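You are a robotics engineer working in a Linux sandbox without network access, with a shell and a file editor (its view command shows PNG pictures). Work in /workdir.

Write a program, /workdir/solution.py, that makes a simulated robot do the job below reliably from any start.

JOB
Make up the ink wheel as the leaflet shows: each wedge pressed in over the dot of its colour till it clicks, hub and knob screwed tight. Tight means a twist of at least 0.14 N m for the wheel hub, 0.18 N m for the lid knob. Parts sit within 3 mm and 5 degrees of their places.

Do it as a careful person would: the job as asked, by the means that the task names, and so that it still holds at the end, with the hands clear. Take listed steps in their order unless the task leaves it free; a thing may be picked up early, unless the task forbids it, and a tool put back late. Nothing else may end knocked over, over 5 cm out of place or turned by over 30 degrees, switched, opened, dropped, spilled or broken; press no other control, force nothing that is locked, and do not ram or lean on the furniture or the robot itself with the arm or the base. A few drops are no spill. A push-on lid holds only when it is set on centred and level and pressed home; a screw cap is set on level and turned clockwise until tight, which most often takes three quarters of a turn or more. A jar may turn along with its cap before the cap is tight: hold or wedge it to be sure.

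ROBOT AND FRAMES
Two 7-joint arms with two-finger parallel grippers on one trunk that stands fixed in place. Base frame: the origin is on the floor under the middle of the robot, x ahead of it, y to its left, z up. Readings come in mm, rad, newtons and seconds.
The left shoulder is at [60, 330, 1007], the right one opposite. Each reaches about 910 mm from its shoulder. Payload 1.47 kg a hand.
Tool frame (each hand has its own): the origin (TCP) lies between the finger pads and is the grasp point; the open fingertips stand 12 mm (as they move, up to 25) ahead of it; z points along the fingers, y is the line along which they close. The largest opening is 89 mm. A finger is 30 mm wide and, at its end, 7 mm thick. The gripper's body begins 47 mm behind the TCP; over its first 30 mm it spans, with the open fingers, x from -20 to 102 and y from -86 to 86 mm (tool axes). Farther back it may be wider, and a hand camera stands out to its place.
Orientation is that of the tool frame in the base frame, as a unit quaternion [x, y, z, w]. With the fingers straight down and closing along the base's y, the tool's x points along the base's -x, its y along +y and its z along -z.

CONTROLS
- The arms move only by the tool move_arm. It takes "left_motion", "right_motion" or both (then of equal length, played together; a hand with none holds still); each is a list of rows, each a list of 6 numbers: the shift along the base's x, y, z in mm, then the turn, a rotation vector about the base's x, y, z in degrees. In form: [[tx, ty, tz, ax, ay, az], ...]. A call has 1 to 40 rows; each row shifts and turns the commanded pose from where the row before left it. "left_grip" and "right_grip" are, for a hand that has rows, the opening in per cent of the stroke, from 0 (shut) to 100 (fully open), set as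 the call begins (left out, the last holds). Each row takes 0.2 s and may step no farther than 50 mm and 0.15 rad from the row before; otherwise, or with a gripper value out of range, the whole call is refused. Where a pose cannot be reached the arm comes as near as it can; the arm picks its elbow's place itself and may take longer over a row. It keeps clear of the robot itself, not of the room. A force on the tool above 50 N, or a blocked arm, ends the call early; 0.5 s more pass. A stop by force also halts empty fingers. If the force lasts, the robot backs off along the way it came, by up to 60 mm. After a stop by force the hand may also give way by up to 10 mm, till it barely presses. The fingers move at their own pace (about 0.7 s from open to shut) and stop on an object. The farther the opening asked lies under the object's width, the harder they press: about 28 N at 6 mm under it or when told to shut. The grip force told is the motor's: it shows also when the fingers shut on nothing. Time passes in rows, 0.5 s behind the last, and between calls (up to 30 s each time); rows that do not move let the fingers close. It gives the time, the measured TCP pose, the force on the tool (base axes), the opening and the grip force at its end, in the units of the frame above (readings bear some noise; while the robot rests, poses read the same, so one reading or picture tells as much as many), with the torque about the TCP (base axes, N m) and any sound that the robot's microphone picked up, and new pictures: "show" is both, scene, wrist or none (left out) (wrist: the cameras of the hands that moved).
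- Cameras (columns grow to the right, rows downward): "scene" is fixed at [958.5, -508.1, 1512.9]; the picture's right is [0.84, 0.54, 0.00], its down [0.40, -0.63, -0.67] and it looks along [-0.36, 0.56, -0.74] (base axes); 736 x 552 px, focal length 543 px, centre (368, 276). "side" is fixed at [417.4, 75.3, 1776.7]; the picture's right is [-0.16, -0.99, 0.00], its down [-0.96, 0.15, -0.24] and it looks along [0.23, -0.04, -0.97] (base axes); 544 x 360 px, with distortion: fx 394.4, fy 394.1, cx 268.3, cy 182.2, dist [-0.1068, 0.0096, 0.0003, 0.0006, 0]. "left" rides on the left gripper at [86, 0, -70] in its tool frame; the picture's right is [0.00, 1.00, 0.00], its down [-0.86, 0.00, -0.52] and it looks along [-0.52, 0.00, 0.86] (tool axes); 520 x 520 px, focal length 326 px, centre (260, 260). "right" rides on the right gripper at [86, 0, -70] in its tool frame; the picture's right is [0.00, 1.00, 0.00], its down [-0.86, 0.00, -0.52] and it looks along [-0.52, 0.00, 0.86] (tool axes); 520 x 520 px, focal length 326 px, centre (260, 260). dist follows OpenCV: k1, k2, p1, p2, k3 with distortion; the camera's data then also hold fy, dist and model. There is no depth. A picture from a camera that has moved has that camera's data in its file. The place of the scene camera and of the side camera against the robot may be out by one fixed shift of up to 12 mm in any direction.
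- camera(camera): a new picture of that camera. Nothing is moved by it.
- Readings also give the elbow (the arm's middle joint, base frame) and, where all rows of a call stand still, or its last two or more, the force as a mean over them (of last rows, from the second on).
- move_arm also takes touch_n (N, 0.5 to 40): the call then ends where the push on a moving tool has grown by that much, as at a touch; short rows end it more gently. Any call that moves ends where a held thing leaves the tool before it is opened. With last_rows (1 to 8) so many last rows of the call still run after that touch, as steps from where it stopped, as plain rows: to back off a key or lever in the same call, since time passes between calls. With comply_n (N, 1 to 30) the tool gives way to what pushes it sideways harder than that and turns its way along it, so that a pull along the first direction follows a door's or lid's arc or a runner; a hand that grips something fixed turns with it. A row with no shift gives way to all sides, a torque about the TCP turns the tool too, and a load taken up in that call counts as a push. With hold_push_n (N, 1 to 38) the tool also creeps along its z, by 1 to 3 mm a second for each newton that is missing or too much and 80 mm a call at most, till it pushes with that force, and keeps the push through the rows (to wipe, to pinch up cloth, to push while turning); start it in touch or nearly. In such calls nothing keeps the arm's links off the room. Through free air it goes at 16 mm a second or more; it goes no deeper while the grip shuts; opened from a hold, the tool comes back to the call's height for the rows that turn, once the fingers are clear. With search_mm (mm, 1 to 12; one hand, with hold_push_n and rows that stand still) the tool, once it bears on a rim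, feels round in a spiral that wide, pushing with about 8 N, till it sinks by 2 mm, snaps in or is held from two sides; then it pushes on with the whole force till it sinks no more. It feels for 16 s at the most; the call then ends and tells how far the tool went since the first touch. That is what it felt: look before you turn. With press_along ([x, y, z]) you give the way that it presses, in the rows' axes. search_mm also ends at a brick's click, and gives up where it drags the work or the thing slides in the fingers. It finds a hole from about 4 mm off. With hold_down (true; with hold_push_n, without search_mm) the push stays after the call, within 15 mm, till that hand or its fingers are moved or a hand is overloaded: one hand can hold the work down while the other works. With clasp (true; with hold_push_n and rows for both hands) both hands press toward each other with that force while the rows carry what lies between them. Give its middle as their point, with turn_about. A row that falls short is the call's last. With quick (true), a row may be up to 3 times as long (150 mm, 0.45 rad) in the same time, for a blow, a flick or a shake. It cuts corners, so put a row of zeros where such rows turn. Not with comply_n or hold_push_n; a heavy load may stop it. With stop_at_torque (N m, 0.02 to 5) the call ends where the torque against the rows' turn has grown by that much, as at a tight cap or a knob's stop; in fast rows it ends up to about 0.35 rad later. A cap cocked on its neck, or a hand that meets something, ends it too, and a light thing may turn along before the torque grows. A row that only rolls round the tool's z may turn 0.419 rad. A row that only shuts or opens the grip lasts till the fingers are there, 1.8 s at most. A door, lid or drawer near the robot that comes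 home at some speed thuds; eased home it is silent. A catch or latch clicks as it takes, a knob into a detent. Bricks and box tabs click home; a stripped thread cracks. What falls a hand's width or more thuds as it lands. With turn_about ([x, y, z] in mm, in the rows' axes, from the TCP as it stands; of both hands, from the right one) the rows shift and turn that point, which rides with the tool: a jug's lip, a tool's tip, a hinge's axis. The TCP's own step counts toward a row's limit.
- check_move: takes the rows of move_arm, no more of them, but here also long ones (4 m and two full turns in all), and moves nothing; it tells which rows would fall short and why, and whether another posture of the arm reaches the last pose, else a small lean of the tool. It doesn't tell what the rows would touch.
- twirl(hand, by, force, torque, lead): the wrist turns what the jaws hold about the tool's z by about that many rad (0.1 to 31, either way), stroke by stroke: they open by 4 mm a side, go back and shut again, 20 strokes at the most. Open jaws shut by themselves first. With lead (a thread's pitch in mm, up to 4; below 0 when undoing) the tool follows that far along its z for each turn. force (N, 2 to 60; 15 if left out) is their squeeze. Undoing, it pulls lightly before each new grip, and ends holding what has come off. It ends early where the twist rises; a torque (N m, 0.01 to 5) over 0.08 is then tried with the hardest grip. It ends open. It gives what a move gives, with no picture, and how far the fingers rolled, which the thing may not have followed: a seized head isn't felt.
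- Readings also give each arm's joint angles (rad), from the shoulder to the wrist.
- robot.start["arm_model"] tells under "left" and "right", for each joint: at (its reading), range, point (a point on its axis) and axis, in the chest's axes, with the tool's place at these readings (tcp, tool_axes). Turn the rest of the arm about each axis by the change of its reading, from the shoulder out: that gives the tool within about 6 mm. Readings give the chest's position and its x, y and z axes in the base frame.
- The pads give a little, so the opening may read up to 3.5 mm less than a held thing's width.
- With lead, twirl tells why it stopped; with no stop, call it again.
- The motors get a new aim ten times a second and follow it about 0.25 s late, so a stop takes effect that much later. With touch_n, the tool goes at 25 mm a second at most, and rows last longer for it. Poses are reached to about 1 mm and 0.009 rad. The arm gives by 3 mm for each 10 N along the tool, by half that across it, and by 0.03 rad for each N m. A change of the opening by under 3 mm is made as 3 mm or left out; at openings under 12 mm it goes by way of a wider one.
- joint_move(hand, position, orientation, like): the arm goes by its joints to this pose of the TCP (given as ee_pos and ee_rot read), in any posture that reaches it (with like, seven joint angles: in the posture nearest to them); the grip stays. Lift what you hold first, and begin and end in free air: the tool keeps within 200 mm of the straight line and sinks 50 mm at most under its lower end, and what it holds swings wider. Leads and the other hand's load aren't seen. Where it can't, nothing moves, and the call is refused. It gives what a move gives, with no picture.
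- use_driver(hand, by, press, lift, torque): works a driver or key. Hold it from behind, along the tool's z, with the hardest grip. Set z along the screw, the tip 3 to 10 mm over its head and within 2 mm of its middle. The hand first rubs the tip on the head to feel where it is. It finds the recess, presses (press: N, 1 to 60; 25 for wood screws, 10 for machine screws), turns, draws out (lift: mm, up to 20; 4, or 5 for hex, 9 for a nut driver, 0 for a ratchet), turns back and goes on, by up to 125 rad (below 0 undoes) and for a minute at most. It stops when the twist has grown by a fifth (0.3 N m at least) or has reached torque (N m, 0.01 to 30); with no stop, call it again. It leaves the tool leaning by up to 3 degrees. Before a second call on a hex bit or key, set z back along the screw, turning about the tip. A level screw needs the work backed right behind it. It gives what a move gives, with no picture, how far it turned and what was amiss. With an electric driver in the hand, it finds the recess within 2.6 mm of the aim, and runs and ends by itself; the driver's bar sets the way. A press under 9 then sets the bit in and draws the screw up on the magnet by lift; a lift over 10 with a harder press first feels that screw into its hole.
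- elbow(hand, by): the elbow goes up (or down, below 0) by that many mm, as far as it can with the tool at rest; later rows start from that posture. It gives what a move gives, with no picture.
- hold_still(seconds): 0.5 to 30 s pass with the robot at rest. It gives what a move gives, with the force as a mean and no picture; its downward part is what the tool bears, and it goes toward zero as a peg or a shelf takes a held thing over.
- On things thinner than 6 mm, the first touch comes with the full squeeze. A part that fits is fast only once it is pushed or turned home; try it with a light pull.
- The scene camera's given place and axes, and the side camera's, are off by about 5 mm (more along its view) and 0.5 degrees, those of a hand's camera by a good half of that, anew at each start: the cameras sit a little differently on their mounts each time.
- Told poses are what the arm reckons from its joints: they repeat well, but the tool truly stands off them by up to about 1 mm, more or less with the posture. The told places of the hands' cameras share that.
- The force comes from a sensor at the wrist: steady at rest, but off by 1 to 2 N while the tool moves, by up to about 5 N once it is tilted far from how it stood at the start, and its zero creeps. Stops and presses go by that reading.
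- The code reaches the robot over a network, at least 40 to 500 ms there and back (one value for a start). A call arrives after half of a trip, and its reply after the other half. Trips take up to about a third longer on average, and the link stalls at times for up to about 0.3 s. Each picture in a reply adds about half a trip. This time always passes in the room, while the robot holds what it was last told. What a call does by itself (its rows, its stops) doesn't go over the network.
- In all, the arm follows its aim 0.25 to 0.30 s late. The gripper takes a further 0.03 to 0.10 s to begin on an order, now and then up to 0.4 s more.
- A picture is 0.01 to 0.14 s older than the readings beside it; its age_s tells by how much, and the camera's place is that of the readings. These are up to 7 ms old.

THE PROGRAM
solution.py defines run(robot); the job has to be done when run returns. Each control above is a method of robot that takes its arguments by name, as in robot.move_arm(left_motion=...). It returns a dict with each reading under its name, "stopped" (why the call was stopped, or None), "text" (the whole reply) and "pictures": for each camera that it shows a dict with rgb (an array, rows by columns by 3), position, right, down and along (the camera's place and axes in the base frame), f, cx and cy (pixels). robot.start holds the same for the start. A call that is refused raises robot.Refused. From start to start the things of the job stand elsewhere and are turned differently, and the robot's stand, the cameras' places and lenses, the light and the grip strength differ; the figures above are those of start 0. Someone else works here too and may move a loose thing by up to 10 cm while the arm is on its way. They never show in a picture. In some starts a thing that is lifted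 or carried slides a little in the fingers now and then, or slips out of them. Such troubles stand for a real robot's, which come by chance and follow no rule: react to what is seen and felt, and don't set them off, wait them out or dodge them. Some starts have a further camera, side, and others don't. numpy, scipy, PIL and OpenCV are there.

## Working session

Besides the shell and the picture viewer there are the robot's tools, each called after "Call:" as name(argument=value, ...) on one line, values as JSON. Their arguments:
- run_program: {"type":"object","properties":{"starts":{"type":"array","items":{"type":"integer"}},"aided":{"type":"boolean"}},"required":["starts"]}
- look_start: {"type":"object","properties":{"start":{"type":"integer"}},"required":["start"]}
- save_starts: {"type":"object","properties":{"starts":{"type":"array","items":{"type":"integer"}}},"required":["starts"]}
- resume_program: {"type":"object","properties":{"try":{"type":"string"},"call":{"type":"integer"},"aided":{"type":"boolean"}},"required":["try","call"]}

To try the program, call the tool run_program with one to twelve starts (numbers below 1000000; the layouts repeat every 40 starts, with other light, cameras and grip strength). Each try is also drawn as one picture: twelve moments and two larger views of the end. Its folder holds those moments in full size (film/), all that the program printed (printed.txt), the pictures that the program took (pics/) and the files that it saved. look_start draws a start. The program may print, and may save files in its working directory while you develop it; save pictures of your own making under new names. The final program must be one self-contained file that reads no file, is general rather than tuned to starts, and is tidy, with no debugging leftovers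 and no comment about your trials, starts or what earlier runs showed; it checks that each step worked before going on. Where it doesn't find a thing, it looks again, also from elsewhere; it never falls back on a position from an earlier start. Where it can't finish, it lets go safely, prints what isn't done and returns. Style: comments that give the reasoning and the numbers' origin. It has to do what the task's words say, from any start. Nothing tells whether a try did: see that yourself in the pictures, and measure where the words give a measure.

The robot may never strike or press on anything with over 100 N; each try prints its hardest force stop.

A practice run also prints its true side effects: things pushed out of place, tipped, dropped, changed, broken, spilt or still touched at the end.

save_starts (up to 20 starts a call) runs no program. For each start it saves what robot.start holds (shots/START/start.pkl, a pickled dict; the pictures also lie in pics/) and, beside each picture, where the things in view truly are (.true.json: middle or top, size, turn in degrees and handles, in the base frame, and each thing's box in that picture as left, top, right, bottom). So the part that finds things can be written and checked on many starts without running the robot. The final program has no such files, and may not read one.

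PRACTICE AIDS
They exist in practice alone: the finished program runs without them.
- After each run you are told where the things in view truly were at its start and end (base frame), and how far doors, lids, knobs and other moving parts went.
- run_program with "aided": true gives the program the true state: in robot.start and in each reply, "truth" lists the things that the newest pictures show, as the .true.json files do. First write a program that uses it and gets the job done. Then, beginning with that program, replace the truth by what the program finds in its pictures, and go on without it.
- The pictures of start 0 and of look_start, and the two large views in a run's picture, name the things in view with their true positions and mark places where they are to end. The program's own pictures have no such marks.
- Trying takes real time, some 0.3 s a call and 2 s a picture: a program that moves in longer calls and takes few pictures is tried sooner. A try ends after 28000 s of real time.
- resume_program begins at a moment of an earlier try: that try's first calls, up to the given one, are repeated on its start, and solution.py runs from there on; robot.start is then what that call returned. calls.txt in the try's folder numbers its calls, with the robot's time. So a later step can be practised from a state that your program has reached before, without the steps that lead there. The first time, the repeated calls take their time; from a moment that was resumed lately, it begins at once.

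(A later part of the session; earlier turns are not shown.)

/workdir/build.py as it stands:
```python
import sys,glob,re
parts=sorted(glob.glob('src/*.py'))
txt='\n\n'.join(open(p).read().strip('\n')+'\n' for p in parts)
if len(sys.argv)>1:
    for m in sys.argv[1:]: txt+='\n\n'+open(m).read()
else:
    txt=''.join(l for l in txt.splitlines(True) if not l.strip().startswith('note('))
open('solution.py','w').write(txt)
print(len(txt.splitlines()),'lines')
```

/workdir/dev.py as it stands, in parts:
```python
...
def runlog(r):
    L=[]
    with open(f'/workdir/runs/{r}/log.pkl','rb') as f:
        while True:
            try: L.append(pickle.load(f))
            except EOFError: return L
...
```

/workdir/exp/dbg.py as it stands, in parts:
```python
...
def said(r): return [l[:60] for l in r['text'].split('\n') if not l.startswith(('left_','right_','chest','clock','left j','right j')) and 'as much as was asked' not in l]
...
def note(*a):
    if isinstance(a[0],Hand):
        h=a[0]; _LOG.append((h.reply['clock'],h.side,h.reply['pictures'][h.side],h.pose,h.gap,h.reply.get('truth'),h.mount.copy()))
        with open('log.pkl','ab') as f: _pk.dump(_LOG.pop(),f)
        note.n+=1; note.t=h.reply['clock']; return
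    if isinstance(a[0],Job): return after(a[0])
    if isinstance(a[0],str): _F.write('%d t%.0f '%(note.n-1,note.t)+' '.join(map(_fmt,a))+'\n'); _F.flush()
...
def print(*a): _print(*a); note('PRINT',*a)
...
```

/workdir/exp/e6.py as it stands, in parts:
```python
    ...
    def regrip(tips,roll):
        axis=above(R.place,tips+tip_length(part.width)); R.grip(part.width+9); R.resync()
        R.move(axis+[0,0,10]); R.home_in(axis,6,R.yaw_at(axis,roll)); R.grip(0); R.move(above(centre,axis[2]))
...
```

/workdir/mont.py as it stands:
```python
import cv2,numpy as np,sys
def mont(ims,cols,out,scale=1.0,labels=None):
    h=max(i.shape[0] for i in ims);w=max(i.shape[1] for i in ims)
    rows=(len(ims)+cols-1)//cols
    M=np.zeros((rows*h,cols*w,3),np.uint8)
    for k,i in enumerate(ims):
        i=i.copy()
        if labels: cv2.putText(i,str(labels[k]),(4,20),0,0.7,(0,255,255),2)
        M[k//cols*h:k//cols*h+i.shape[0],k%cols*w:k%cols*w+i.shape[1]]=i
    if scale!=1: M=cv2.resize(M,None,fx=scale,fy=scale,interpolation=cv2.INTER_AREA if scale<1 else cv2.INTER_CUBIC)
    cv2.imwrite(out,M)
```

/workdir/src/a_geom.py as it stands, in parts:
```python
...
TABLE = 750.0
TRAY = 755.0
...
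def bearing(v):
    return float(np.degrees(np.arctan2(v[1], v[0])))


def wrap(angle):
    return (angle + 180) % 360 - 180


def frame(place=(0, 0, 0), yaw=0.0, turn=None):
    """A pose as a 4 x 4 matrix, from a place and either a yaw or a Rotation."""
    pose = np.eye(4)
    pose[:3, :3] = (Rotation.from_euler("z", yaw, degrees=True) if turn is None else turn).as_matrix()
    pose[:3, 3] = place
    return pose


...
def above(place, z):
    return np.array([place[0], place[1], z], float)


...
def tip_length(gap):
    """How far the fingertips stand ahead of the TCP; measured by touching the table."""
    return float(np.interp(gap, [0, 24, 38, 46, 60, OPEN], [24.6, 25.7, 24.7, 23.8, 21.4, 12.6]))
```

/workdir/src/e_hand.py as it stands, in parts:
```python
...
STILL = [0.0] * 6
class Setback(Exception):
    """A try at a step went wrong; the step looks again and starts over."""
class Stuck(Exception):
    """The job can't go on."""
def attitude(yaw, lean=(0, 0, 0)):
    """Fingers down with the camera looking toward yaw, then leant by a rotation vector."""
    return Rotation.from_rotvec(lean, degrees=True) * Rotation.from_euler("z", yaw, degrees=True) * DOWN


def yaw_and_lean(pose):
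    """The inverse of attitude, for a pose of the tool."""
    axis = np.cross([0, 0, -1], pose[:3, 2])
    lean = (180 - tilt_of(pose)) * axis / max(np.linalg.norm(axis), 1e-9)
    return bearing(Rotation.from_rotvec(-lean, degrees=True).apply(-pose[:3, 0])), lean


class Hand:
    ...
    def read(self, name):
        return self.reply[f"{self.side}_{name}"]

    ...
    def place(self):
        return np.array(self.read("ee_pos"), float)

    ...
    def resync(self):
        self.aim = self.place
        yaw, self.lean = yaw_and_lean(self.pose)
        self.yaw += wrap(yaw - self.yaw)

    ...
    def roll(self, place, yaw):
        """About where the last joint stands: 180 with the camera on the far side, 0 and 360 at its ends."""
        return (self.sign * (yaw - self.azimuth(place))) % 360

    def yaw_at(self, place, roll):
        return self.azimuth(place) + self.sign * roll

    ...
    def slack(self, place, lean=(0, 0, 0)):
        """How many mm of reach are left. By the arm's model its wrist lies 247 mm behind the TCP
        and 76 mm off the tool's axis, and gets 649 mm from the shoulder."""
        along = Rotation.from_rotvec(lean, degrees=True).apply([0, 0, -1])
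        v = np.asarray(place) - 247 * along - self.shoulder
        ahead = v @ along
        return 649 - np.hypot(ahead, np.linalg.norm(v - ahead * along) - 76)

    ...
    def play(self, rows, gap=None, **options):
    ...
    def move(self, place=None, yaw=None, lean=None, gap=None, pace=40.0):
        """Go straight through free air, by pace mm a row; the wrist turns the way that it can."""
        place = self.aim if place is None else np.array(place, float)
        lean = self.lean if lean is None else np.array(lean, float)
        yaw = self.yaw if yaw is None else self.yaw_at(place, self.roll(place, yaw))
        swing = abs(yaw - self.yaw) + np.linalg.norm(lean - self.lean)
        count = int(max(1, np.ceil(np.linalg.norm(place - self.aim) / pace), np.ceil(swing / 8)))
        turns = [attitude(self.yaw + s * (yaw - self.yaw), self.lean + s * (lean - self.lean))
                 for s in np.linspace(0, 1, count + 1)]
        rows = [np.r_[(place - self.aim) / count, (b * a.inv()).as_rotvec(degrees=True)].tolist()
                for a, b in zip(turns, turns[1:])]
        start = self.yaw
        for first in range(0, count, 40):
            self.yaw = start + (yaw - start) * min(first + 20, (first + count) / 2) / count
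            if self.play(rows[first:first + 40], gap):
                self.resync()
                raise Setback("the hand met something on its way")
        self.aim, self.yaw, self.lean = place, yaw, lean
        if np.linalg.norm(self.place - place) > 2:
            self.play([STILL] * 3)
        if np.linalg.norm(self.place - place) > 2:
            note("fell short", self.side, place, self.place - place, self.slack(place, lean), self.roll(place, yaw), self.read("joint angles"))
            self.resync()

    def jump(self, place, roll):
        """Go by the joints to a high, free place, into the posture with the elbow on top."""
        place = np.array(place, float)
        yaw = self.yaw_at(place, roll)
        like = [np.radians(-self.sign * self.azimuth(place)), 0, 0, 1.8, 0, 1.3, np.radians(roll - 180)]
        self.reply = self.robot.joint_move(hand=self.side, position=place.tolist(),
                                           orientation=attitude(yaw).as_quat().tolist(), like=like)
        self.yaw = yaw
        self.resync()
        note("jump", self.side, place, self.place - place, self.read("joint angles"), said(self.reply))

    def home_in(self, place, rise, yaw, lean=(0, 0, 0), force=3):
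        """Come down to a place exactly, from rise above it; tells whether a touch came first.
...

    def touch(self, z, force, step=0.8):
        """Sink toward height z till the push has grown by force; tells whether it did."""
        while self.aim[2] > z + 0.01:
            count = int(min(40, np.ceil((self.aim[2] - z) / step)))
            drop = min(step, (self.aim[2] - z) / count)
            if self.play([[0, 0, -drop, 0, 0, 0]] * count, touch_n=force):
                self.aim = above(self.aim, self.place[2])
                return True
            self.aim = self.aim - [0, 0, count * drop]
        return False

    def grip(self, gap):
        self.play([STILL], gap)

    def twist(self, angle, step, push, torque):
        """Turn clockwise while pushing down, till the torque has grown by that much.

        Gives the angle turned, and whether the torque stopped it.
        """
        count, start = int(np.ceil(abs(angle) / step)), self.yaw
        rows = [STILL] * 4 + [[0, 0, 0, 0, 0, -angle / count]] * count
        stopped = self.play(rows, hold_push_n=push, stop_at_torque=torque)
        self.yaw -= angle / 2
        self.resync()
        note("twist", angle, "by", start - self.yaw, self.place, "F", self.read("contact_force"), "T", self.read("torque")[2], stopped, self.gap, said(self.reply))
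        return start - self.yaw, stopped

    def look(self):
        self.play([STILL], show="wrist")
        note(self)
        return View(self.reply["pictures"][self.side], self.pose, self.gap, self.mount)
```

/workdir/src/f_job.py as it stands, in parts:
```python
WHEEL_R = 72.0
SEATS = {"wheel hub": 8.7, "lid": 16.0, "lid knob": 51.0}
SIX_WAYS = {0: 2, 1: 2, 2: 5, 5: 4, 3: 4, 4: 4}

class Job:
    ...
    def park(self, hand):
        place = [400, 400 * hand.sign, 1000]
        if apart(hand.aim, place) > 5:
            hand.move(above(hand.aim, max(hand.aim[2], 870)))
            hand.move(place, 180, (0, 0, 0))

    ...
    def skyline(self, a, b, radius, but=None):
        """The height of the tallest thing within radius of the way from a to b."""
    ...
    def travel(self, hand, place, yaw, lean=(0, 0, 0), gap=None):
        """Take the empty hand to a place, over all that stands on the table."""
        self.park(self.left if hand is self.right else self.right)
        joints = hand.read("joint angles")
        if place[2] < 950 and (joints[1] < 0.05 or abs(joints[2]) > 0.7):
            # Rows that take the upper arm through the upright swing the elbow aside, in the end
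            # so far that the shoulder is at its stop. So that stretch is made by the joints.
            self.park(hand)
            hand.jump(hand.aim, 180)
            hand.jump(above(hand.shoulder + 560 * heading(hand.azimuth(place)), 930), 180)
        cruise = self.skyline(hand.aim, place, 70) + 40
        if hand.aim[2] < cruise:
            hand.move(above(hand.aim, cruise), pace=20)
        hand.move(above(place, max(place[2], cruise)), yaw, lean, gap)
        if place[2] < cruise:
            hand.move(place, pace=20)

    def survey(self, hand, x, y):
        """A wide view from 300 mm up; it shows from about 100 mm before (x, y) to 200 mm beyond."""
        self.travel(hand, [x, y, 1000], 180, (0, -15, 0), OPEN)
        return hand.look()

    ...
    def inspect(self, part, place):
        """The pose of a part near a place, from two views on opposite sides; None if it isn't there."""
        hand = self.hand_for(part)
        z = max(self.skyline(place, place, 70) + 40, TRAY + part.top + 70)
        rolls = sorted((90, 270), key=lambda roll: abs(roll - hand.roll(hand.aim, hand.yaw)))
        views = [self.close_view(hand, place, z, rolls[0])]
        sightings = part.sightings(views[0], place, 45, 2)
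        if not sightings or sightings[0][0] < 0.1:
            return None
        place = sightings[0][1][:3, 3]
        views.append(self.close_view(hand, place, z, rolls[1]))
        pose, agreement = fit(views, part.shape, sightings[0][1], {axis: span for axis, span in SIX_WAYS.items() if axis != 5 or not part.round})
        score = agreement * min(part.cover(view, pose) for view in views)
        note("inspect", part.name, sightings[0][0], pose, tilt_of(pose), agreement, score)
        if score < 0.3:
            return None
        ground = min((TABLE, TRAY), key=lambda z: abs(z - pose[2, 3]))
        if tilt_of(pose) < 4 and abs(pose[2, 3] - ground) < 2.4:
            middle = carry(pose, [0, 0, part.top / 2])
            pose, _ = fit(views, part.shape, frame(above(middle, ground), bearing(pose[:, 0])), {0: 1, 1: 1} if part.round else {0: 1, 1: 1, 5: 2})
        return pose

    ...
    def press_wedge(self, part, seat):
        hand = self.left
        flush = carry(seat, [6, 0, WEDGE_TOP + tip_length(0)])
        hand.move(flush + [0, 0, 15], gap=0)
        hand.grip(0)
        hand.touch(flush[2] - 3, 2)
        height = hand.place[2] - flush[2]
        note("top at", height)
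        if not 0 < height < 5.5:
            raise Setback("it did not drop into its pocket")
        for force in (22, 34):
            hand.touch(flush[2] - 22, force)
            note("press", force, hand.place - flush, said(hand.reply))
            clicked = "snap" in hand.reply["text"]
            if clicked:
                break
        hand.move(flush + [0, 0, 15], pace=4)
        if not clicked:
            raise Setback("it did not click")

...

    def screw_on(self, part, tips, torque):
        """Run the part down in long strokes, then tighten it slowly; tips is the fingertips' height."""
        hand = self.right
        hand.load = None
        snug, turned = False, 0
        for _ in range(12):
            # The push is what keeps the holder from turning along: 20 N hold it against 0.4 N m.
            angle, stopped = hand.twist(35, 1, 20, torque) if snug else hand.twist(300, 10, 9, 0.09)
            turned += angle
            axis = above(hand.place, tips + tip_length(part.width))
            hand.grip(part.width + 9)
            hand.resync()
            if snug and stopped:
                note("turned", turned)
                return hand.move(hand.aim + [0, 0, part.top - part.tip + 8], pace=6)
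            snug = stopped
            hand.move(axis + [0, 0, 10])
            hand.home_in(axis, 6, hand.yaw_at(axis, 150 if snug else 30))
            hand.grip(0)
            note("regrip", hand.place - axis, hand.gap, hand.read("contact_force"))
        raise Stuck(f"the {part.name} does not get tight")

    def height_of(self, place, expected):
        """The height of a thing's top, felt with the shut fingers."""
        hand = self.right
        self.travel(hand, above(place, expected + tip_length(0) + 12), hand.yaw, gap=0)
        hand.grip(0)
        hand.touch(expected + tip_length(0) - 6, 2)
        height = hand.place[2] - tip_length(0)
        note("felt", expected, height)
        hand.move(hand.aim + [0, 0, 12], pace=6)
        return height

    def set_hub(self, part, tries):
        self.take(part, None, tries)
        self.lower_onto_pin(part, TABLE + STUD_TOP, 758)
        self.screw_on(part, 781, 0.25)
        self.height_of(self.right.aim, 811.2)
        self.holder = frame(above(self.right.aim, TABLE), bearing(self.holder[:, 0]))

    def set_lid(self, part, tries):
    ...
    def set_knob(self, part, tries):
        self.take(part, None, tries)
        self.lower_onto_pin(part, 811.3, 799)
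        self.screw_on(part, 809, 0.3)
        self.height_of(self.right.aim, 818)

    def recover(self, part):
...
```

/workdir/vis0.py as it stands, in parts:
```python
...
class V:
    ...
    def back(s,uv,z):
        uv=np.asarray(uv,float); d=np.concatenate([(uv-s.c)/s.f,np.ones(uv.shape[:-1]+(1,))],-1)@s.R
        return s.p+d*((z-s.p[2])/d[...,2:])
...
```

```bash
cd /workdir && sed -n '12,30p' runs/020_start6/notes.txt | cut -c1-170; python3 - <<'E'
exec(open('dev.py').read())
L=runlog('020_start6')
for i in range(6,12):
    print(i,L[i][0],[ (t['centre'],t['tilt']) for t in L[i][5] if t['name']=='wheel hub'])
E
```

```text
6 t59 mount right [-0.72  0.74 -0.36  0.18  0.19  0.23] [0.13 0.11 0.18]
8 t72 inspect wheel hub 0.66 [ 627.45 -180.39  753.22    0.  ] 0.16 0.66 0.66
8 t72 off [-1.5  -0.38  0.21]
8 t72 pinch wheel hub 11.90 [ 0.12 -0.38 -0.81 -0.01]
8 t72 PRINT wheel hub: the fingers did not close on it; trying again
10 t112 inspect wheel hub 0.68 [ 663.8  -218.76  754.27   -0.  ] 0.11 0.67 0.67
10 t112 off [0.97 1.13 0.21]
10 t112 pinch wheel hub 21.50 [ 0.2  -0.3  -0.31  0.  ]
12 t142 in hand wheel hub -0.12 0.30 true [ 0.02 -0.76  0.5 ] tilt 0
13 t150 in hand wheel hub -0.23 0.56 true [-1.1   0.21  0.7 ] tilt 0
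13 t150 holder [636.91  -8.22 750.09 175.53] 0.83 6
13 t150 off [-0.17 -0.78 -0.2 ]
13 t150 lowered wheel hub 0 0 [ 0.13  0.12 -5.9 ] 762.70
13 t150 twist 300 by 299.81 [638.1  -7.4 807. ] F [-2.7, -1.0, 8.8] T 0.02 False 21.50 []
13 t150 fell short right [638.1   -7.4  816.59] [-1.2  -0.8  -7.79] 60.60 329.82 [0.71, 0.85, -0.3, 1.285, 0.255, 1.042, 2.484]
13 t150 off [-1.6  -1.    0.71]
13 t150 regrip [0.2  0.5  0.91] 22.00 [-0.5, -0.4, 0.4]
13 t150 twist 300 by 300.08 [640.3  -5.6 806.1] F [-0.8, -0.4, 8.9] T 0.02 False 22.00 []
13 t150 fell short right [640.3   -5.6  816.59] [-2.4  -1.3  -7.69] 58.82 330.12 [0.728, 0.864, -0.335, 1.269, 0.298, 1.056, 2.466]
6 58.9 [([629.0, -180.0, 781.0], 0)]
7 64.7 [([629.0, -180.0, 781.0], 0)]
8 72.1 [([629.0, -180.0, 781.0], 0)]
9 104.1 [([665.0, -218.0, 781.0], 0)]
10 111.6 [([665.0, -218.0, 781.0], 0)]
11 141.0 [([664.0, -218.0, 782.0], 0)]
```

```bash
cd /workdir
python3 - <<'E'
p='src/e_hand.py'; s=open(p).read()
old=s[s.index("        self.aim, self.yaw, self.lean = place, yaw, lean\n"):s.index("    def jump(")]
new='''        self.aim, self.yaw, self.lean = place, yaw, lean
        if np.linalg.norm(self.place - place) > 2:
            self.play([STILL] * 3)
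        if np.linalg.norm(self.place - place) > 2.5:
            note("fell short", self.side, place, self.place - place, self.slack(place, lean), self.roll(place, yaw), self.read("joint angles"), self.read("contact_force"))
            self.resync()

'''
s=s.replace(old,new)
s=s.replace('''        self.reply = self.robot.joint_move(hand=self.side, position=place.tolist(),
                                           orientation=attitude(yaw).as_quat().tolist(), like=like)
''','''        try:
            self.reply = self.robot.joint_move(hand=self.side, position=place.tolist(),
                                               orientation=attitude(yaw).as_quat().tolist(), like=like)
        except self.robot.Refused as refusal:
            raise Setback("the arm can't change its posture") from refusal
''')
old=s[s.index("    def twist("):s.index("    def look(")]
new='''    def spin(self):
        """A long clockwise stroke; tells whether the twist rose above the 0.04 N m of a free thread."""
        stopped = self.play([STILL] * 4 + [[0, 0, 0, 0, 0, -10]] * 30, hold_push_n=9, stop_at_torque=0.09)
        note("spin", wrap(self.yaw - yaw_and_lean(self.pose)[0]) % 360, self.place, stopped, self.gap, said(self.reply))
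        self.yaw -= 150
        self.resync()
        return stopped

    def tighten(self, push, torque, zero):
        """Turn clockwise by 3 degrees at a time, till that torque or a slide; gives the most that was read."""
        self.play([STILL] * 6, hold_push_n=push)
        start, twists = self.place[2], [0]
        while len(twists) < 16 and max(twists) < torque and self.place[2] > start - 2:
            self.play([[0, 0, 0, 0, 0, -1]] * 3, hold_push_n=push)
            twists.append(self.read("torque")[2] - zero)
        note("tighten", push, np.array(twists), self.place[2] - start, self.read("grip_force"), said(self.reply))
        self.resync()
        return max(twists)

'''
s=s.replace(old,new)
open(p,'w').write(s)

p='src/f_job.py'; s=open(p).read()
s=s.replace("WHEEL_R = 72.0\n","WHEEL_R = 72.0\nCRUISE = 848.0\n")
s=s.replace("hand.move(above(hand.aim, max(hand.aim[2], 870)))","hand.move(above(hand.aim, max(hand.aim[2], CRUISE + 20)))")
old=s[s.index("        cruise = self.skyline(hand.aim, place, 70) + 40"):s.index("    def survey(")]
new='''        if hand.aim[2] < CRUISE:
            hand.move(above(hand.aim, CRUISE), pace=20)
        hand.move(above(place, max(place[2], CRUISE)), yaw, lean, gap)
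        if hand.touch(place[2], 5, 4):
            raise Setback("the hand came down on something")

'''
s=s.replace(old,new)
s=s.replace('''        z = max(self.skyline(place, place, 70) + 40, TRAY + part.top + 70)
''','''        z = max(CRUISE, TRAY + part.top + 70)
''')
s=s.replace("    def touch(self, z, force, step=0.8):","    def touch(self, z, force, step=0.8):")
old=s[s.index("    def screw_on("):s.index("    def height_of(")]
new='''    def regrip(self, part, tips, roll):
        """Open, turn the wrist back and grip anew; gives the torque sensor's zero."""
        hand = self.right
        axis = above(hand.place, tips + tip_length(part.width))
        hand.grip(part.width + 9)
        hand.resync()
        hand.move(axis + [0, 0, 12])
        if hand.home_in(axis, 5, hand.yaw_at(axis, roll)):
            raise Setback("the fingers landed on something")
        zero = hand.read("torque")[2]
        hand.grip(0)
        note("regrip", hand.place - axis, hand.gap, hand.read("contact_force"), zero)
        if abs(hand.gap - part.width) > 3:
            raise Setback("the fingers did not close on it")
        # The arm gives outward under each push and takes the wheel along: draw it back.
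        hand.move(above(self.holder[:3, 3], axis[2]))
        return zero

    def screw_on(self, part, tips, needed):
        """Run the part down in long strokes, then tighten it slowly; tips is the fingertips' height."""
        hand = self.right
        hand.load = None
        pushes, snug, twist = [13, 15, 11, 17, 13, 19], False, 0
        for _ in range(16):
            zero = self.regrip(part, tips, 120 if snug else 30)
            if snug:
                twist = max(twist, hand.tighten(pushes[0], needed + 0.08, zero))
                snug = twist > 0.1
                pushes = pushes[snug:]
            else:
                snug = hand.spin()
            if twist >= needed + 0.08 or not pushes:
                break
        hand.grip(part.width + 9)
        hand.resync()
        hand.move(hand.aim + [0, 0, 30], pace=6)
        if twist < needed + 0.02:
            raise Stuck(f"the {part.name} does not get tight")

'''
s=s.replace(old,new)
s=s.replace('''        self.screw_on(part, 781, 0.25)
        self.height_of(self.right.aim, 811.2)
        self.holder = frame(above(self.right.aim, TABLE), bearing(self.holder[:, 0]))
''','''        self.screw_on(part, 781, 0.14)
        self.height_of(self.holder[:3, 3], 811.2)
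''')
s=s.replace('''        self.screw_on(part, 809, 0.3)
        self.height_of(self.right.aim, 818)
''','''        self.screw_on(part, 806.5, 0.18)
        self.height_of(self.holder[:3, 3], 818)
''')
s=s.replace('''        note("top at", height)
''','''        note("top at", height, hand.read("joint angles"))
''')
open(p,'w').write(s)
E
python3 build.py exp/dbg.py
```

```text
1256 lines
```

Call:
run_program(starts=[1,12,24,0], aided=true)

```text
start 1: the program ran to its end; ended at 1393 s after 632 calls; force stops 0; side effects: none; picture: runs/021_start1/film.png
truly, at the start (base frame, mm): round pad holder middle [615.0, -38.0, 759.0], turned -96.0 degrees; ink wedge middle [551.0, 262.0, 765.0], turned -100.0 degrees; ink wedge middle [638.0, 221.0, 765.0], turned -55.0 degrees; ink wedge middle [541.0, 137.0, 765.0], turned -10.0 degrees; ink wedge middle [648.0, 341.0, 765.0], turned 20.0 degrees; ink wedge middle [626.0, 104.0, 765.0], turned 65.0 degrees; ink wedge middle [541.0, 203.0, 765.0], turned -70.0 degrees; ink wedge middle [630.0, 282.0, 765.0], turned -40.0 degrees; ink wedge middle [555.0, 328.0, 765.0], turned 5.0 degrees; ink wedge middle [619.0, 159.0, 765.0], turned 50.0 degrees; wheel lid middle [613.0, -343.0, 773.0], turned -89.0 degrees; wheel hub middle [656.0, -219.0, 781.0], turned -59.0 degrees; lid knob middle [582.0, -166.0, 764.0], turned 79.0 degrees; ink wedge tray middle [590.0, 230.0, 755.0], turned -95.0 degrees; lid tray middle [612.0, -308.0, 755.0], turned -89.0 degrees
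truly, at the end (base frame, mm): round pad holder middle [637.0, -45.0, 759.0], turned -95.0 degrees; ink wedge middle [680.0, -49.0, 765.0], turned -95.0 degrees; ink wedge middle [672.0, -81.0, 765.0], turned -95.0 degrees; ink wedge middle [644.0, -90.0, 765.0], turned -95.0 degrees; ink wedge middle [606.0, -83.0, 765.0], turned -95.0 degrees; ink wedge middle [593.0, -63.0, 765.0], turned -95.0 degrees; ink wedge middle [596.0, -20.0, 765.0], turned -95.0 degrees; ink wedge middle [613.0, -2.0, 765.0], turned -95.0 degrees; ink wedge middle [652.0, -3.0, 765.0], turned -95.0 degrees; ink wedge middle [677.0, -16.0, 765.0], turned -95.0 degrees; wheel lid middle [637.0, -45.0, 783.0], turned -9.0 degrees; wheel hub middle [637.0, -45.0, 786.0], turned 14.0 degrees; lid knob middle [637.0, -45.0, 810.0], turned 128.0 degrees; lid tray middle [612.0, -308.0, 755.0], turned -89.0 degrees; ink wedge tray middle [590.0, 230.0, 755.0], turned -95.0 degrees; rocker blotter middle [780.0, -465.0, 778.0], turned -84.0 degrees
yellow wedge: it did not drop into its pocket; trying again
purple wedge: the holder is not where it was; trying again
purple wedge: the holder is not where it was; trying again

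start 12: the program ran to its end; ended at 1944 s after 899 calls; force stops 0; side effects: none; picture: runs/021_start12/film.png
truly, at the start (base frame, mm): round pad holder middle [633.0, -32.0, 759.0], turned -74.0 degrees; ink wedge middle [481.0, 300.0, 765.0], turned -95.0 degrees; ink wedge middle [572.0, 267.0, 765.0], turned -50.0 degrees; ink wedge middle [483.0, 175.0, 765.0], turned -5.0 degrees; ink wedge middle [571.0, 388.0, 765.0], turned 25.0 degrees; ink wedge middle [570.0, 150.0, 765.0], turned 70.0 degrees; ink wedge middle [477.0, 241.0, 765.0], turned -65.0 degrees; ink wedge middle [559.0, 327.0, 765.0], turned -35.0 degrees; ink wedge middle [492.0, 401.0, 765.0], turned -85.0 degrees; ink wedge middle [559.0, 204.0, 765.0], turned 55.0 degrees; wheel lid middle [534.0, -405.0, 773.0], turned 179.0 degrees; wheel hub middle [608.0, -214.0, 781.0], turned -48.0 degrees; lid knob middle [520.0, -264.0, 764.0], turned 62.0 degrees; ink wedge tray middle [524.0, 272.0, 755.0], turned -90.0 degrees; lid tray middle [561.0, -346.0, 755.0], turned -94.0 degrees; ink wheel leaflet middle [880.0, -45.0, 943.0], turned -90.0 degrees
truly, at the end (base frame, mm): round pad holder middle [647.0, -41.0, 759.0], turned -17.0 degrees; ink wedge middle [660.0, 1.0, 765.0], turned -17.0 degrees; ink wedge middle [690.0, -14.0, 765.0], turned -17.0 degrees; ink wedge middle [692.0, -43.0, 765.0], turned -17.0 degrees; ink wedge middle [678.0, -79.0, 765.0], turned -17.0 degrees; ink wedge middle [655.0, -88.0, 765.0], turned -17.0 degrees; ink wedge middle [614.0, -75.0, 765.0], turned -17.0 degrees; ink wedge middle [600.0, -55.0, 765.0], turned -17.0 degrees; ink wedge middle [609.0, -18.0, 765.0], turned -17.0 degrees; ink wedge middle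 [626.0, 5.0, 765.0], turned -17.0 degrees; wheel lid middle [647.0, -40.0, 784.0], turned -179.0 degrees; wheel hub middle [647.0, -41.0, 786.0], turned 39.0 degrees; lid knob middle [640.0, -36.0, 817.0], turned 169.0 degrees; lid tray middle [561.0, -346.0, 755.0], turned -94.0 degrees; ink wedge tray middle [524.0, 272.0, 755.0], turned -90.0 degrees; rocker blotter middle [730.0, -465.0, 778.0], turned -84.0 degrees
red wedge: it did not drop into its pocket; trying again
blue wedge: it did not drop into its pocket; trying again
lid: the holder is not where it was; trying again
lid: the holder is not where it was; trying again
lid: the holder is not where it was; trying again
lid knob: the holder is not where it was; trying again
lid knob: the holder is not where it was; trying again
lid knob: the holder is not where it was; trying again
lid knob: the holder is not where it was; trying again
lid knob: the holder is not where it was; trying again
lid knob: the holder is not where it was; trying again
lid knob: the holder is not where it was; trying again
lid knob: the holder is not where it was; trying again
stopped: the lid knob would not go in place

start 24: the program ran to its end; ended at 1293 s after 634 calls; force stops 0; side effects: none; picture: runs/021_start24/film.png
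truly, at the start (base frame, mm): round pad holder middle [551.0, 76.0, 759.0], turned -100.0 degrees; ink wedge middle [483.0, 404.0, 765.0], turned 9.0 degrees; ink wedge middle [611.0, 378.0, 765.0], turned -38.0 degrees; ink wedge middle [541.0, 238.0, 765.0], turned 12.0 degrees; ink wedge middle [585.0, 496.0, 765.0], turned 37.0 degrees; ink wedge middle [633.0, 262.0, 765.0], turned 82.0 degrees; ink wedge middle [522.0, 333.0, 765.0], turned -53.0 degrees; ink wedge middle [586.0, 434.0, 765.0], turned -23.0 degrees; ink wedge middle [487.0, 492.0, 765.0], turned -15.0 degrees; ink wedge middle [610.0, 314.0, 765.0], turned 67.0 degrees; wheel lid middle [555.0, -303.0, 773.0], turned 37.0 degrees; wheel hub middle [564.0, -104.0, 781.0], turned -170.0 degrees; lid knob middle [464.0, -117.0, 764.0], turned -105.0 degrees; ink wedge tray middle [562.0, 373.0, 755.0], turned -78.0 degrees; lid tray middle [537.0, -235.0, 755.0], turned -96.0 degrees; invoice middle [805.0, -175.0, 750.0], its own corners [[696.0, -107.0, 750.0], [704.0, -255.0, 750.0], [914.0, -244.0, 750.0], [906.0, -96.0, 750.0]], 100% lying open
truly, at the end (base frame, mm): round pad holder middle [575.0, 59.0, 759.0], turned -105.0 degrees; ink wedge middle [616.0, 47.0, 765.0], turned -105.0 degrees; ink wedge middle [602.0, 17.0, 765.0], turned -105.0 degrees; ink wedge middle [574.0, 14.0, 765.0], turned -105.0 degrees; ink wedge middle [538.0, 27.0, 765.0], turned -105.0 degrees; ink wedge middle [528.0, 50.0, 765.0], turned -105.0 degrees; ink wedge middle [539.0, 91.0, 765.0], turned -105.0 degrees; ink wedge middle [559.0, 105.0, 765.0], turned -105.0 degrees; ink wedge middle [597.0, 98.0, 765.0], turned -105.0 degrees; ink wedge middle [620.0, 81.0, 765.0], turned -105.0 degrees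; wheel lid middle [575.0, 59.0, 783.0], turned 121.0 degrees; wheel hub middle [575.0, 59.0, 786.0], turned -102.0 degrees; lid knob middle [575.0, 59.0, 810.0], turned -57.0 degrees; ink wedge tray middle [562.0, 373.0, 755.0], turned -78.0 degrees; lid tray middle [537.0, -235.0, 755.0], turned -96.0 degrees; rocker blotter middle [730.0, -365.0, 778.0], turned -84.0 degrees
green wedge: it did not click; trying again

start 0: the program ran to its end; ended at 933 s after 449 calls; force stops 0; side effects: none; picture: runs/021_start0/film.png
truly, at the start (base frame, mm): round pad holder middle [698.0, 12.0, 759.0], turned -85.0 degrees; ink wedge middle [637.0, 297.0, 765.0], turned -93.0 degrees; ink wedge middle [729.0, 266.0, 765.0], turned -48.0 degrees; ink wedge middle [608.0, 156.0, 765.0], turned 117.0 degrees; ink wedge middle [724.0, 387.0, 765.0], turned 27.0 degrees; ink wedge middle [730.0, 149.0, 765.0], turned 72.0 degrees; ink wedge middle [634.0, 237.0, 765.0], turned -63.0 degrees; ink wedge middle [714.0, 326.0, 765.0], turned -33.0 degrees; ink wedge middle [634.0, 364.0, 765.0], turned 12.0 degrees; ink wedge middle [717.0, 203.0, 765.0], turned 57.0 degrees; wheel lid middle [635.0, -287.0, 773.0], turned -86.0 degrees; wheel hub middle [681.0, -128.0, 781.0], turned 154.0 degrees; lid knob middle [568.0, -126.0, 764.0], turned 79.0 degrees; lid tray middle [634.0, -261.0, 755.0], turned -86.0 degrees; ink wedge tray middle [680.0, 270.0, 755.0], turned -88.0 degrees
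truly, at the end (base frame, mm): round pad holder middle [716.0, 439.0, 777.0], turned -49.0 degrees; ink wedge middle [749.0, 468.0, 773.0], turned -49.0 degrees; ink wedge middle [766.0, 440.0, 779.0], turned -49.0 degrees; ink wedge middle [753.0, 415.0, 787.0], turned -49.0 degrees; ink wedge middle [722.0, 394.0, 796.0], turned -48.0 degrees; ink wedge middle [698.0, 399.0, 795.0], turned -49.0 degrees; ink wedge middle [670.0, 430.0, 789.0], turned -49.0 degrees; ink wedge middle [725.0, 389.0, 765.0], turned -25.0 degrees; ink wedge middle [634.0, 364.0, 765.0], turned 12.0 degrees; ink wedge middle [717.0, 204.0, 765.0], turned 57.0 degrees; wheel lid middle [635.0, -287.0, 773.0], turned -86.0 degrees; wheel hub middle [681.0, -128.0, 781.0], turned 154.0 degrees; lid knob middle [568.0, -126.0, 764.0], turned 79.0 degrees; lid tray middle [634.0, -261.0, 755.0], turned -86.0 degrees; ink wedge tray middle [680.0, 270.0, 755.0], turned -88.0 degrees
orange wedge: it did not drop into its pocket; trying again
green wedge: it did not drop into its pocket; trying again
stopped: the green wedge is not to be seen
```

```bash
cd /workdir; for r in runs/021_*; do echo == $r; grep -E "PRINT|tighten|felt|touched|rearrange|lowered" $r/notes.txt | cut -c1-170; done
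```

```text
== runs/021_start0
22 t209 touched [ 0.87 -0.34  5.2 ]
27 t266 PRINT orange wedge: it did not drop into its pocket; trying again
29 t291 rearrange orange wedge [722.35 265.83 755.  ] (-117.17858710330536, array([-0.81, -2.45, -0.  ])) 64.40
48 t521 touched [-0.22 -0.51  4.5 ]
53 t579 touched [0.01 0.89 9.5 ]
58 t640 PRINT green wedge: it did not drop into its pocket; trying again
60 t664 rearrange green wedge [718.62 389.5  755.  ] (100.32875291862622, array([ 0.18, -0.7 ,  0.  ])) 35.62
104 t926 PRINT stopped: the green wedge is not to be seen
== runs/021_start1
16 t136 touched [-1.19 -0.72  6.6 ]
16 t136 PRINT yellow wedge: it did not drop into its pocket; trying again
18 t165 rearrange yellow wedge [538.85 134.59 755.  ] (2.3455160093787284, array([5.27, 0.9 , 0.  ])) 5.04
25 t232 touched [0.49 0.37 5.7 ]
65 t709 PRINT purple wedge: the holder is not where it was; trying again
71 t774 PRINT purple wedge: the holder is not where it was; trying again
82 t931 lowered wheel hub 0 0 [ 0.06 -0.32 -0.9 ] 767.70
82 t931 lowered wheel hub 1.00 0 [1.26 0.18 0.3 ] 768.90
82 t931 lowered wheel hub 1.00 60 [1.06 1.18 0.5 ] 769.10
82 t931 lowered wheel hub 1.00 120 [-1.34  0.58 -5.7 ] 762.90
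82 t931 tighten 13 [0.   0.18 0.2  0.23] 0.00 28.20 []
82 t931 felt 811.20 812.10
87 t1119 lowered lid 0 0 [ -0.49  -0.23 -22.8 ] 765.70
92 t1176 lowered lid knob 0 0 [0.19 0.29 0.5 ] 811.80
92 t1176 lowered lid knob 1.00 0 [1.09 0.49 0.7 ] 812.00
92 t1176 lowered lid knob 1.00 60 [0.59 1.29 0.9 ] 812.20
92 t1176 lowered lid knob 1.00 120 [-0.31  1.39  1.  ] 812.30
92 t1176 lowered lid knob 1.00 180 [-1.01  0.09 -0.1 ] 811.20
92 t1176 lowered lid knob 1.00 240 [-0.41 -0.31 -6.1 ] 805.20
92 t1176 tighten 13 [0.   0.08 0.12 0.12 0.13 0.15 0.21 0.2  0.2  0.24 0.21 0.24 0.27] -1.40 27.80 []
92 t1176 felt 818 818.70
== runs/021_start12
27 t278 PRINT red wedge: it did not drop into its pocket; trying again
29 t301 rearrange red wedge [480.73 300.84 755.  ] (98.96384991666845, array([-1.66, -0.48, -0.  ])) 72.81
44 t485 touched [-0.33 -0.1   6.6 ]
44 t485 PRINT blue wedge: it did not drop into its pocket; trying again
46 t510 rearrange blue wedge [480.64 236.85 755.  ] (-161.21418766273376, array([-4.54, -1.81, -0.  ])) 88.14
87 t968 lowered wheel hub 0 0 [-0.48  0.16 -5.7 ] 762.90
87 t968 tighten 13 [0.   0.17 0.22 0.21 0.25] -0.70 27.50 []
87 t968 felt 811.20 812.00
92 t1136 PRINT lid: the holder is not where it was; trying again
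98 t1197 PRINT lid: the holder is not where it was; trying again
104 t1260 PRINT lid: the holder is not where it was; trying again
110 t1327 lowered lid 0 0 [  0.15   0.83 -22.8 ] 765.70
120 t1417 PRINT lid knob: the holder is not where it was; trying again
126 t1491 PRINT lid knob: the holder is not where it was; trying again
132 t1564 PRINT lid knob: the holder is not where it was; trying again
138 t1638 PRINT lid knob: the holder is not where it was; trying again
144 t1707 PRINT lid knob: the holder is not where it was; trying again
150 t1782 PRINT lid knob: the holder is not where it was; trying again
156 t1858 PRINT lid knob: the holder is not where it was; trying again
162 t1933 PRINT lid knob: the holder is not where it was; trying again
162 t1933 PRINT stopped: the lid knob would not go in place
== runs/021_start24
15 t134 touched [0.01 0.08 7.2 ]
42 t443 PRINT green wedge: it did not click; trying again
44 t481 rearrange green wedge [577.29 497.36 755.  ] (138.4051130216797, array([-3.05, -2.08, -0.  ])) 145.22
74 t805 lowered wheel hub 0 0 [-0.04 -0.2  -5.5 ] 763.10
74 t805 tighten 13 [0.   0.16 0.19 0.18 0.17 0.21 0.24] -0.80 27.90 []
74 t805 felt 811.20 812.00
79 t976 lowered lid 0 0 [  0.1    0.42 -22.4 ] 766.10
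86 t1043 lowered lid knob 0 0 [ 0.48 -0.09 -6.1 ] 805.20
86 t1043 tighten 13 [0.   0.15 0.15 0.16 0.16 0.19 0.17 0.19 0.18 0.13] -2.30 27.90 []
86 t1043 tighten 15 [ 0.   -0.05  0.12  0.22  0.2   0.23] -2.10 28.40 []
86 t1043 tighten 11 [0.   0.13 0.13 0.06 0.11 0.21 0.23] -2.00 27.10 []
86 t1043 tighten 17 [0.   0.16 0.12 0.06] -2.10 28.00 []
86 t1043 tighten 13 [0.   0.21 0.18 0.14 0.12 0.02] -2.30 28.30 []
86 t1043 tighten 19 [0.   0.17 0.1 ] -2.10 28.50 []
86 t1043 felt 818 818.60
```

```bash
cd /workdir && sed -n '14,140p' runs/021_start0/notes.txt | cut -c1-190
```

```text
10 t88 holder [678.63   7.66 750.29   4.74] 0.84 9
10 t88 jump left [ 400.  400. 1000.] [ 0.1  0.  -0.6] [-0.206, -0.436, 0.002, 2.367, 0.002, 1.213, -0.007] []
10 t88 jump left [565.61  89.57 930.  ] [ 0.29 -0.87  0.1 ] [0.433, 0.333, 0.014, 1.717, -0.009, 1.093, 0.007] []
11 t101 holder [681.09   8.1  747.99   4.67] 0.84 6
12 t107 holder [676.63   8.59 747.76   4.67] 0.84 9
13 t110 holder [676.82   8.62 748.23   4.58] 0.83 9
14 t115 holder [678.12   4.54 747.54   4.59] 0.82 8
14 t115 holder [678.71   7.18 750.17   4.64] 0.83 6
14 t115 holder [678.64   6.94 750.1    4.61] 0.84 9
14 t115 holder [678.73   7.06 750.1    4.57] 0.83 9
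14 t115 holder [678.51   7.02 749.64   4.57] 0.82 8
14 t115 mount left [ 1.31 -1.91 -3.19 -0.25 -0.22 -0.06] [0.22 0.24 0.53]
14 t115 jump right [ 400. -400. 1000.] [0.  0.3 0.1] [-0.194, -0.44, -0.007, 2.368, -0.005, 1.211, 0.005] []
14 t115 jump right [551.69 -62.05 930.  ] [-0.19  0.95 -0.3 ] [0.503, 0.333, -0.002, 1.721, 0.003, 1.091, -0.005] []
15 t131 holder [678.4    7.76 750.18   4.76] 0.85 9
16 t157 holder [ 679.73    4.76  750.05 -167.21] 0.84 8
17 t166 lead yellow wedge 0.40 [611.53 158.23 759.17 126.68]
17 t166 jump left [ 400.  400. 1000.] [0.1 0.7 0. ] [-0.215, -0.436, 0.009, 2.367, 0.002, 1.213, -0.003] []
17 t166 jump left [580.   122.51 930.  ] [-0.   -0.71 -0.1 ] [0.37, 0.333, 0.014, 1.719, -0.009, 1.093, 0.005] []
19 t184 inspect yellow wedge 0.49 [611.79 155.59 754.97 126.7 ] 1.81 0.59 0.59
19 t184 fell short left [611.71 155.64 848.  ] [0.59 2.96 0.9 ] 138.63 234.35 [0.391, 0.485, -0.105, 1.74, 0.061, 0.916, 0.902] [0.0, 0.3, 0.1]
19 t184 off [-0.41 -0.64 -0.1 ]
19 t184 pinch yellow wedge 37.80 [ 0.37  0.33  0.7  -0.03]
21 t205 in hand yellow wedge 0.04 0.45 true [ 1.05 -0.38 -0.  ] tilt 0
22 t209 in hand yellow wedge -0.21 0.51 true [ 1.15 -0.21 -0.29] tilt 0
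22 t209 holder [ 679.84    4.17  750.22 -167.4 ] 0.80 7
22 t209 touched [ 0.87 -0.34  5.2 ]
22 t209 released at [ 0.47 -0.34  6.9 ]
22 t209 top at 2.90 [0.456, 0.845, -0.028, 1.279, 0.024, 1.011, 0.822]
22 t209 press 22 [ 3.68 -1.31  1.8 ] ['heard: snap']
22 t209 fell short left [661.02  49.41 814.2 ] [ 4.18 -1.21 -0.9 ] 59.08 227.63 [0.45, 0.841, -0.024, 1.253, 0.026, 1.035, 0.815] [0.2, 0.2, 0.0]
24 t244 inspect orange wedge 0.75 [722.93 265.96 754.94   1.36] 2.48 0.58 0.58
24 t244 off [-0.65 -0.83  0.  ]
24 t244 pinch orange wedge 37.80 [-0.17 -0.25 -0.6   0.05]
26 t259 in hand orange wedge 0.70 0.43 true [-0.26  1.25  0.  ] tilt 0
27 t266 in hand orange wedge 2.38 0.49 true [0.22 0.37 0.8 ] tilt 0
27 t266 holder [ 683.94    1.71  750.08 -167.71] 0.72 7
27 t266 off [ 0.68  0.49 -0.2 ]
27 t266 released at [-0.22  0.09  9.3 ]
27 t266 top at 7.30 [0.592, 0.82, -0.157, 1.318, 0.136, 1.016, 1.503]
27 t266 PRINT orange wedge: it did not drop into its pocket; trying again
29 t291 inspect orange wedge 0.62 [646.82  19.29 759.62 152.81] 8.01 0.64 0.64
29 t291 rearrange orange wedge [722.35 265.83 755.  ] (-117.17858710330536, array([-0.81, -2.45, -0.  ])) 64.40
29 t291 pinch orange wedge 37.80 [-0.58  0.17 -0.22 -0.17]
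31 t306 in hand orange wedge -0.54 0.28 true [ 0.58 -2.67 -0.25] tilt 9
33 t331 inspect orange wedge 0.62 [723.06 265.02 755.31  80.55] 2.79 0.68 0.68
33 t331 off [-1.15  0.55  0.6 ]
33 t331 pinch orange wedge 37.80 [ 0.06  0.04 -0.2  -0.27]
35 t348 in hand orange wedge -0.65 0.46 true [ 0.26 -0.57 -0.  ] tilt 0
36 t354 in hand orange wedge -0.03 0.47 true [ 0.36 -1.37  0.6 ] tilt 0
36 t354 holder [ 682.73    4.23  750.05 -166.15] 0.75 6
36 t354 released at [0.12 0.21 9.5 ]
36 t354 top at 2.50 [0.588, 0.822, -0.152, 1.326, 0.131, 1.005, 1.531]
36 t354 press 22 [ 3.36 -1.83  1.6 ] ['heard: snap']
36 t354 fell short left [638.74  25.83 814.2 ] [ 3.96 -1.53 -0.8 ] 68.52 271.58 [0.588, 0.808, -0.154, 1.319, 0.131, 1.012, 1.532] [0.0, 0.0, -0.1]
38 t385 inspect red wedge 0.76 [637.95 295.39 755.01  -3.39] 0.76 0.54 0.54
38 t385 off [0.68 1.02 0.7 ]
38 t385 pinch red wedge 37.80 [-0.18  0.09 -0.7  -0.05]
40 t405 in hand red wedge 0.18 0.44 true [-0.96  1.66  0.01] tilt 0
41 t412 in hand red wedge 1.59 0.37 true [0.09 0.73 0.1 ] tilt 0
41 t412 holder [ 685.65    3.16  749.94 -165.79] 0.80 7
41 t412 off [-1.18  1.06  1.  ]
41 t412 off [-0.68 -0.24 -0.5 ]
41 t412 off [ 0.82 -0.14 -0.3 ]
41 t412 released at [0.02 0.46 8.8 ]
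41 t412 top at 2.90 [0.354, 0.902, 0.281, 1.208, -0.257, 1.066, -0.67]
41 t412 press 22 [ 0.85 -0.63  1.7 ] ['heard: snap']
41 t412 jump right [ 400. -400. 1000.] [0.5 0.1 0.1] [-0.202, -0.436, -0.002, 2.365, 0.003, 1.213, -0.002] []
41 t412 jump right [554.24 -66.78 930.  ] [-0.54  1.28  0.1 ] [0.499, 0.33, -0.009, 1.724, 0.005, 1.087, 0.0] []
42 t452 holder [ 687.41    2.11  750.17 -166.41] 0.71 8
42 t452 fell short right [687.41   2.11 787.38] [ 0.29 -2.41 -1.48] 14.48 239.10 [0.552, 1.122, -0.154, 0.834, 0.15, 1.194, 0.972] [-0.8, 0.4, 1.2]
43 t476 holder [686.62  -0.41 750.1  -49.07] 0.76 9
43 t476 jump left [ 400.  400. 1000.] [ 0.3  0.2 -0.1] [-0.195, -0.436, -0.009, 2.367, -0.002, 1.213, 0.002] []
43 t476 jump left [617.69 280.36 930.  ] [-0.39  0.34 -0.4 ] [0.075, 0.328, 0.012, 1.728, 0.0, 1.086, 0.0] []
45 t499 inspect blue wedge 0.70 [ 639.74  231.19  754.87 -173.42] 0.70 0.71 0.71
45 t499 off [-0.41 -1.5   0.8 ]
45 t499 pinch blue wedge 37.80 [-0.43  0.25 -1.    0.22]
47 t516 in hand blue wedge -0.27 0.41 true [ 0.44 -1.23  0.1 ] tilt 0
48 t521 in hand blue wedge -0.51 0.45 true [ 0.09 -0.61 -0.3 ] tilt 0
48 t521 holder [686.87  -1.   750.19 -49.23] 0.65 5
48 t521 touched [-0.22 -0.51  4.5 ]
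48 t521 released at [-0.32 -0.71  6.9 ]
48 t521 top at 2.80 [0.447, 0.897, -0.012, 1.185, 0.01, 1.063, 0.798]
48 t521 press 22 [ 2.51 -2.41  1.6 ] ['heard: snap']
48 t521 fell short left [669.49  44.81 814.2 ] [ 3.41 -2.01 -0.4 ] 49.50 225.85 [0.445, 0.885, -0.01, 1.173, 0.012, 1.077, 0.794] [0.1, 0.1, -0.1]
49 t551 fell short left [737.58 184.21 848.  ] [-1.68 -1.81  0.4 ] 25.55 86.28 [0.044, 0.96, 0.333, 0.979, -0.288, 1.241, -1.515] [0.2, 0.2, 0.0]
50 t559 inspect teal wedge 0.73 [726.31 141.98 755.04   1.56] 0.58 0.59 0.59
50 t559 pinch teal wedge 37.80 [-0.38 -0.51  0.   -0.14]
52 t570 in hand teal wedge 0.91 0.37 true [-0.66  1.65 -0.  ] tilt 0
53 t579 in hand teal wedge 2.15 0.49 true [0.55 0.43 0.  ] tilt 1
53 t579 holder [689.52  -2.83 750.3  -49.25] 0.64 5
53 t579 touched [0.01 0.89 9.5 ]
53 t579 released at [ 0.11  0.99 11.1 ]
53 t579 top at 2.60 [0.588, 0.848, -0.157, 1.283, 0.14, 1.018, 1.471]
53 t579 press 22 [ 2.83 -0.12  1.5 ] ['heard: snap']
53 t579 fell short left [646.77  21.12 814.2 ] [ 3.23 -0.32 -0.7 ] 59.27 268.51 [0.588, 0.836, -0.159, 1.274, 0.138, 1.026, 1.471] [0.2, 0.1, -0.1]
55 t613 inspect green wedge 0.73 [719.6  389.85 754.    -3.14] 3.19 0.58 0.58
55 t613 off [0.58 1.   0.2 ]
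55 t613 pinch green wedge 37.80 [ 0.42  0.36 -0.1   0.32]
57 t632 in hand green wedge 0.51 0.48 true [-0.8   1.34  0.  ] tilt 0
58 t640 in hand green wedge 1.99 0.30 true [-0.03  0.44 -0.3 ] tilt 0
58 t640 holder [693.03  -4.46 750.12 -49.37] 0.63 7
58 t640 released at [ 0.17 -0.4   9.9 ]
58 t640 top at 7.40 [0.358, 0.935, 0.291, 1.136, -0.262, 1.107, -0.731]
58 t640 PRINT green wedge: it did not drop into its pocket; trying again
60 t664 inspect green wedge 0.41 [ 650.97  -11.28  755.73 -169.67] 4.11 0.59 0.59
60 t664 rearrange green wedge [718.62 389.5  755.  ] (100.32875291862622, array([ 0.18, -0.7 ,  0.  ])) 35.62
60 t664 off [0.73 0.11 0.5 ]
60 t664 pinch green wedge 41.70 [ 0.61  0.44 -4.01  0.35]
62 t687 in hand green wedge 0.59 0.20 true [1.87 0.33 3.21] tilt 2
64 t708 inspect green wedge 0.40 [725.93 402.64 754.09 -79.23] 2.27 0.32 0.21
65 t714 lead green wedge 0.62 [724.95 403.24 773.6  -80.75]
67 t725 inspect green wedge 0.20 [724.12 397.08 754.51 168.35] 4.88 0.30 0.19
67 t725 lead green wedge 0.49 [728.08 397.84 752.19 168.91]
69 t734 inspect green wedge 0.37 [722.74 399.79 760.32 -80.6 ] 4.15 0.32 0.18
70 t738 lead green wedge 0.30 [730.05 415.29 756.36 -74.03]
70 t738 jump left [ 400.  400. 1000.] [0.  0.1 0.1] [-0.197, -0.44, -0.003, 2.368, -0.002, 1.21, 0.003] []
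70 t738 jump left [618.89 363.64 930.  ] [ 1.31 -0.34 -0.1 ] [-0.058, 0.335, 0.0, 1.716, -0.002, 1.094, 0.009] []
72 t758 inspect green wedge 0.36 [725.51 397.76 756.6  -79.7 ] 6.47 0.25 0.15
72 t758 lead green wedge 0.28 [729.36 413.57 759.41 -73.08]
76 t775 lead green wedge 0.56 [732.6  396.62 754.82 -76.41]
76 t775 jump left [ 400.  400. 1000.] [-0.3 -0.1 -0.4] [-0.213, -0.438, 0.009, 2.368, 0.003, 1.21, 0.002] []
76 t775 jump left [612.29 422.1  930.  ] [ 0.21 -0.4  -0.2 ] [-0.185, 0.335, 0.023, 1.717, -0.009, 1.096, 0.01] []
78 t792 inspect green wedge 0.14 [718.44 398.91 746.91 166.44] 5.26 0.26 0.16
78 t792 lead green wedge 0.54 [733.72 396.   749.93 -76.53]
80 t800 inspect green wedge 0.35 [722.84 402.46 761.34 -80.55] 3.18 0.31 0.22
81 t805 lead green wedge 0.12 [729.16 413.88 764.42 160.75]
```

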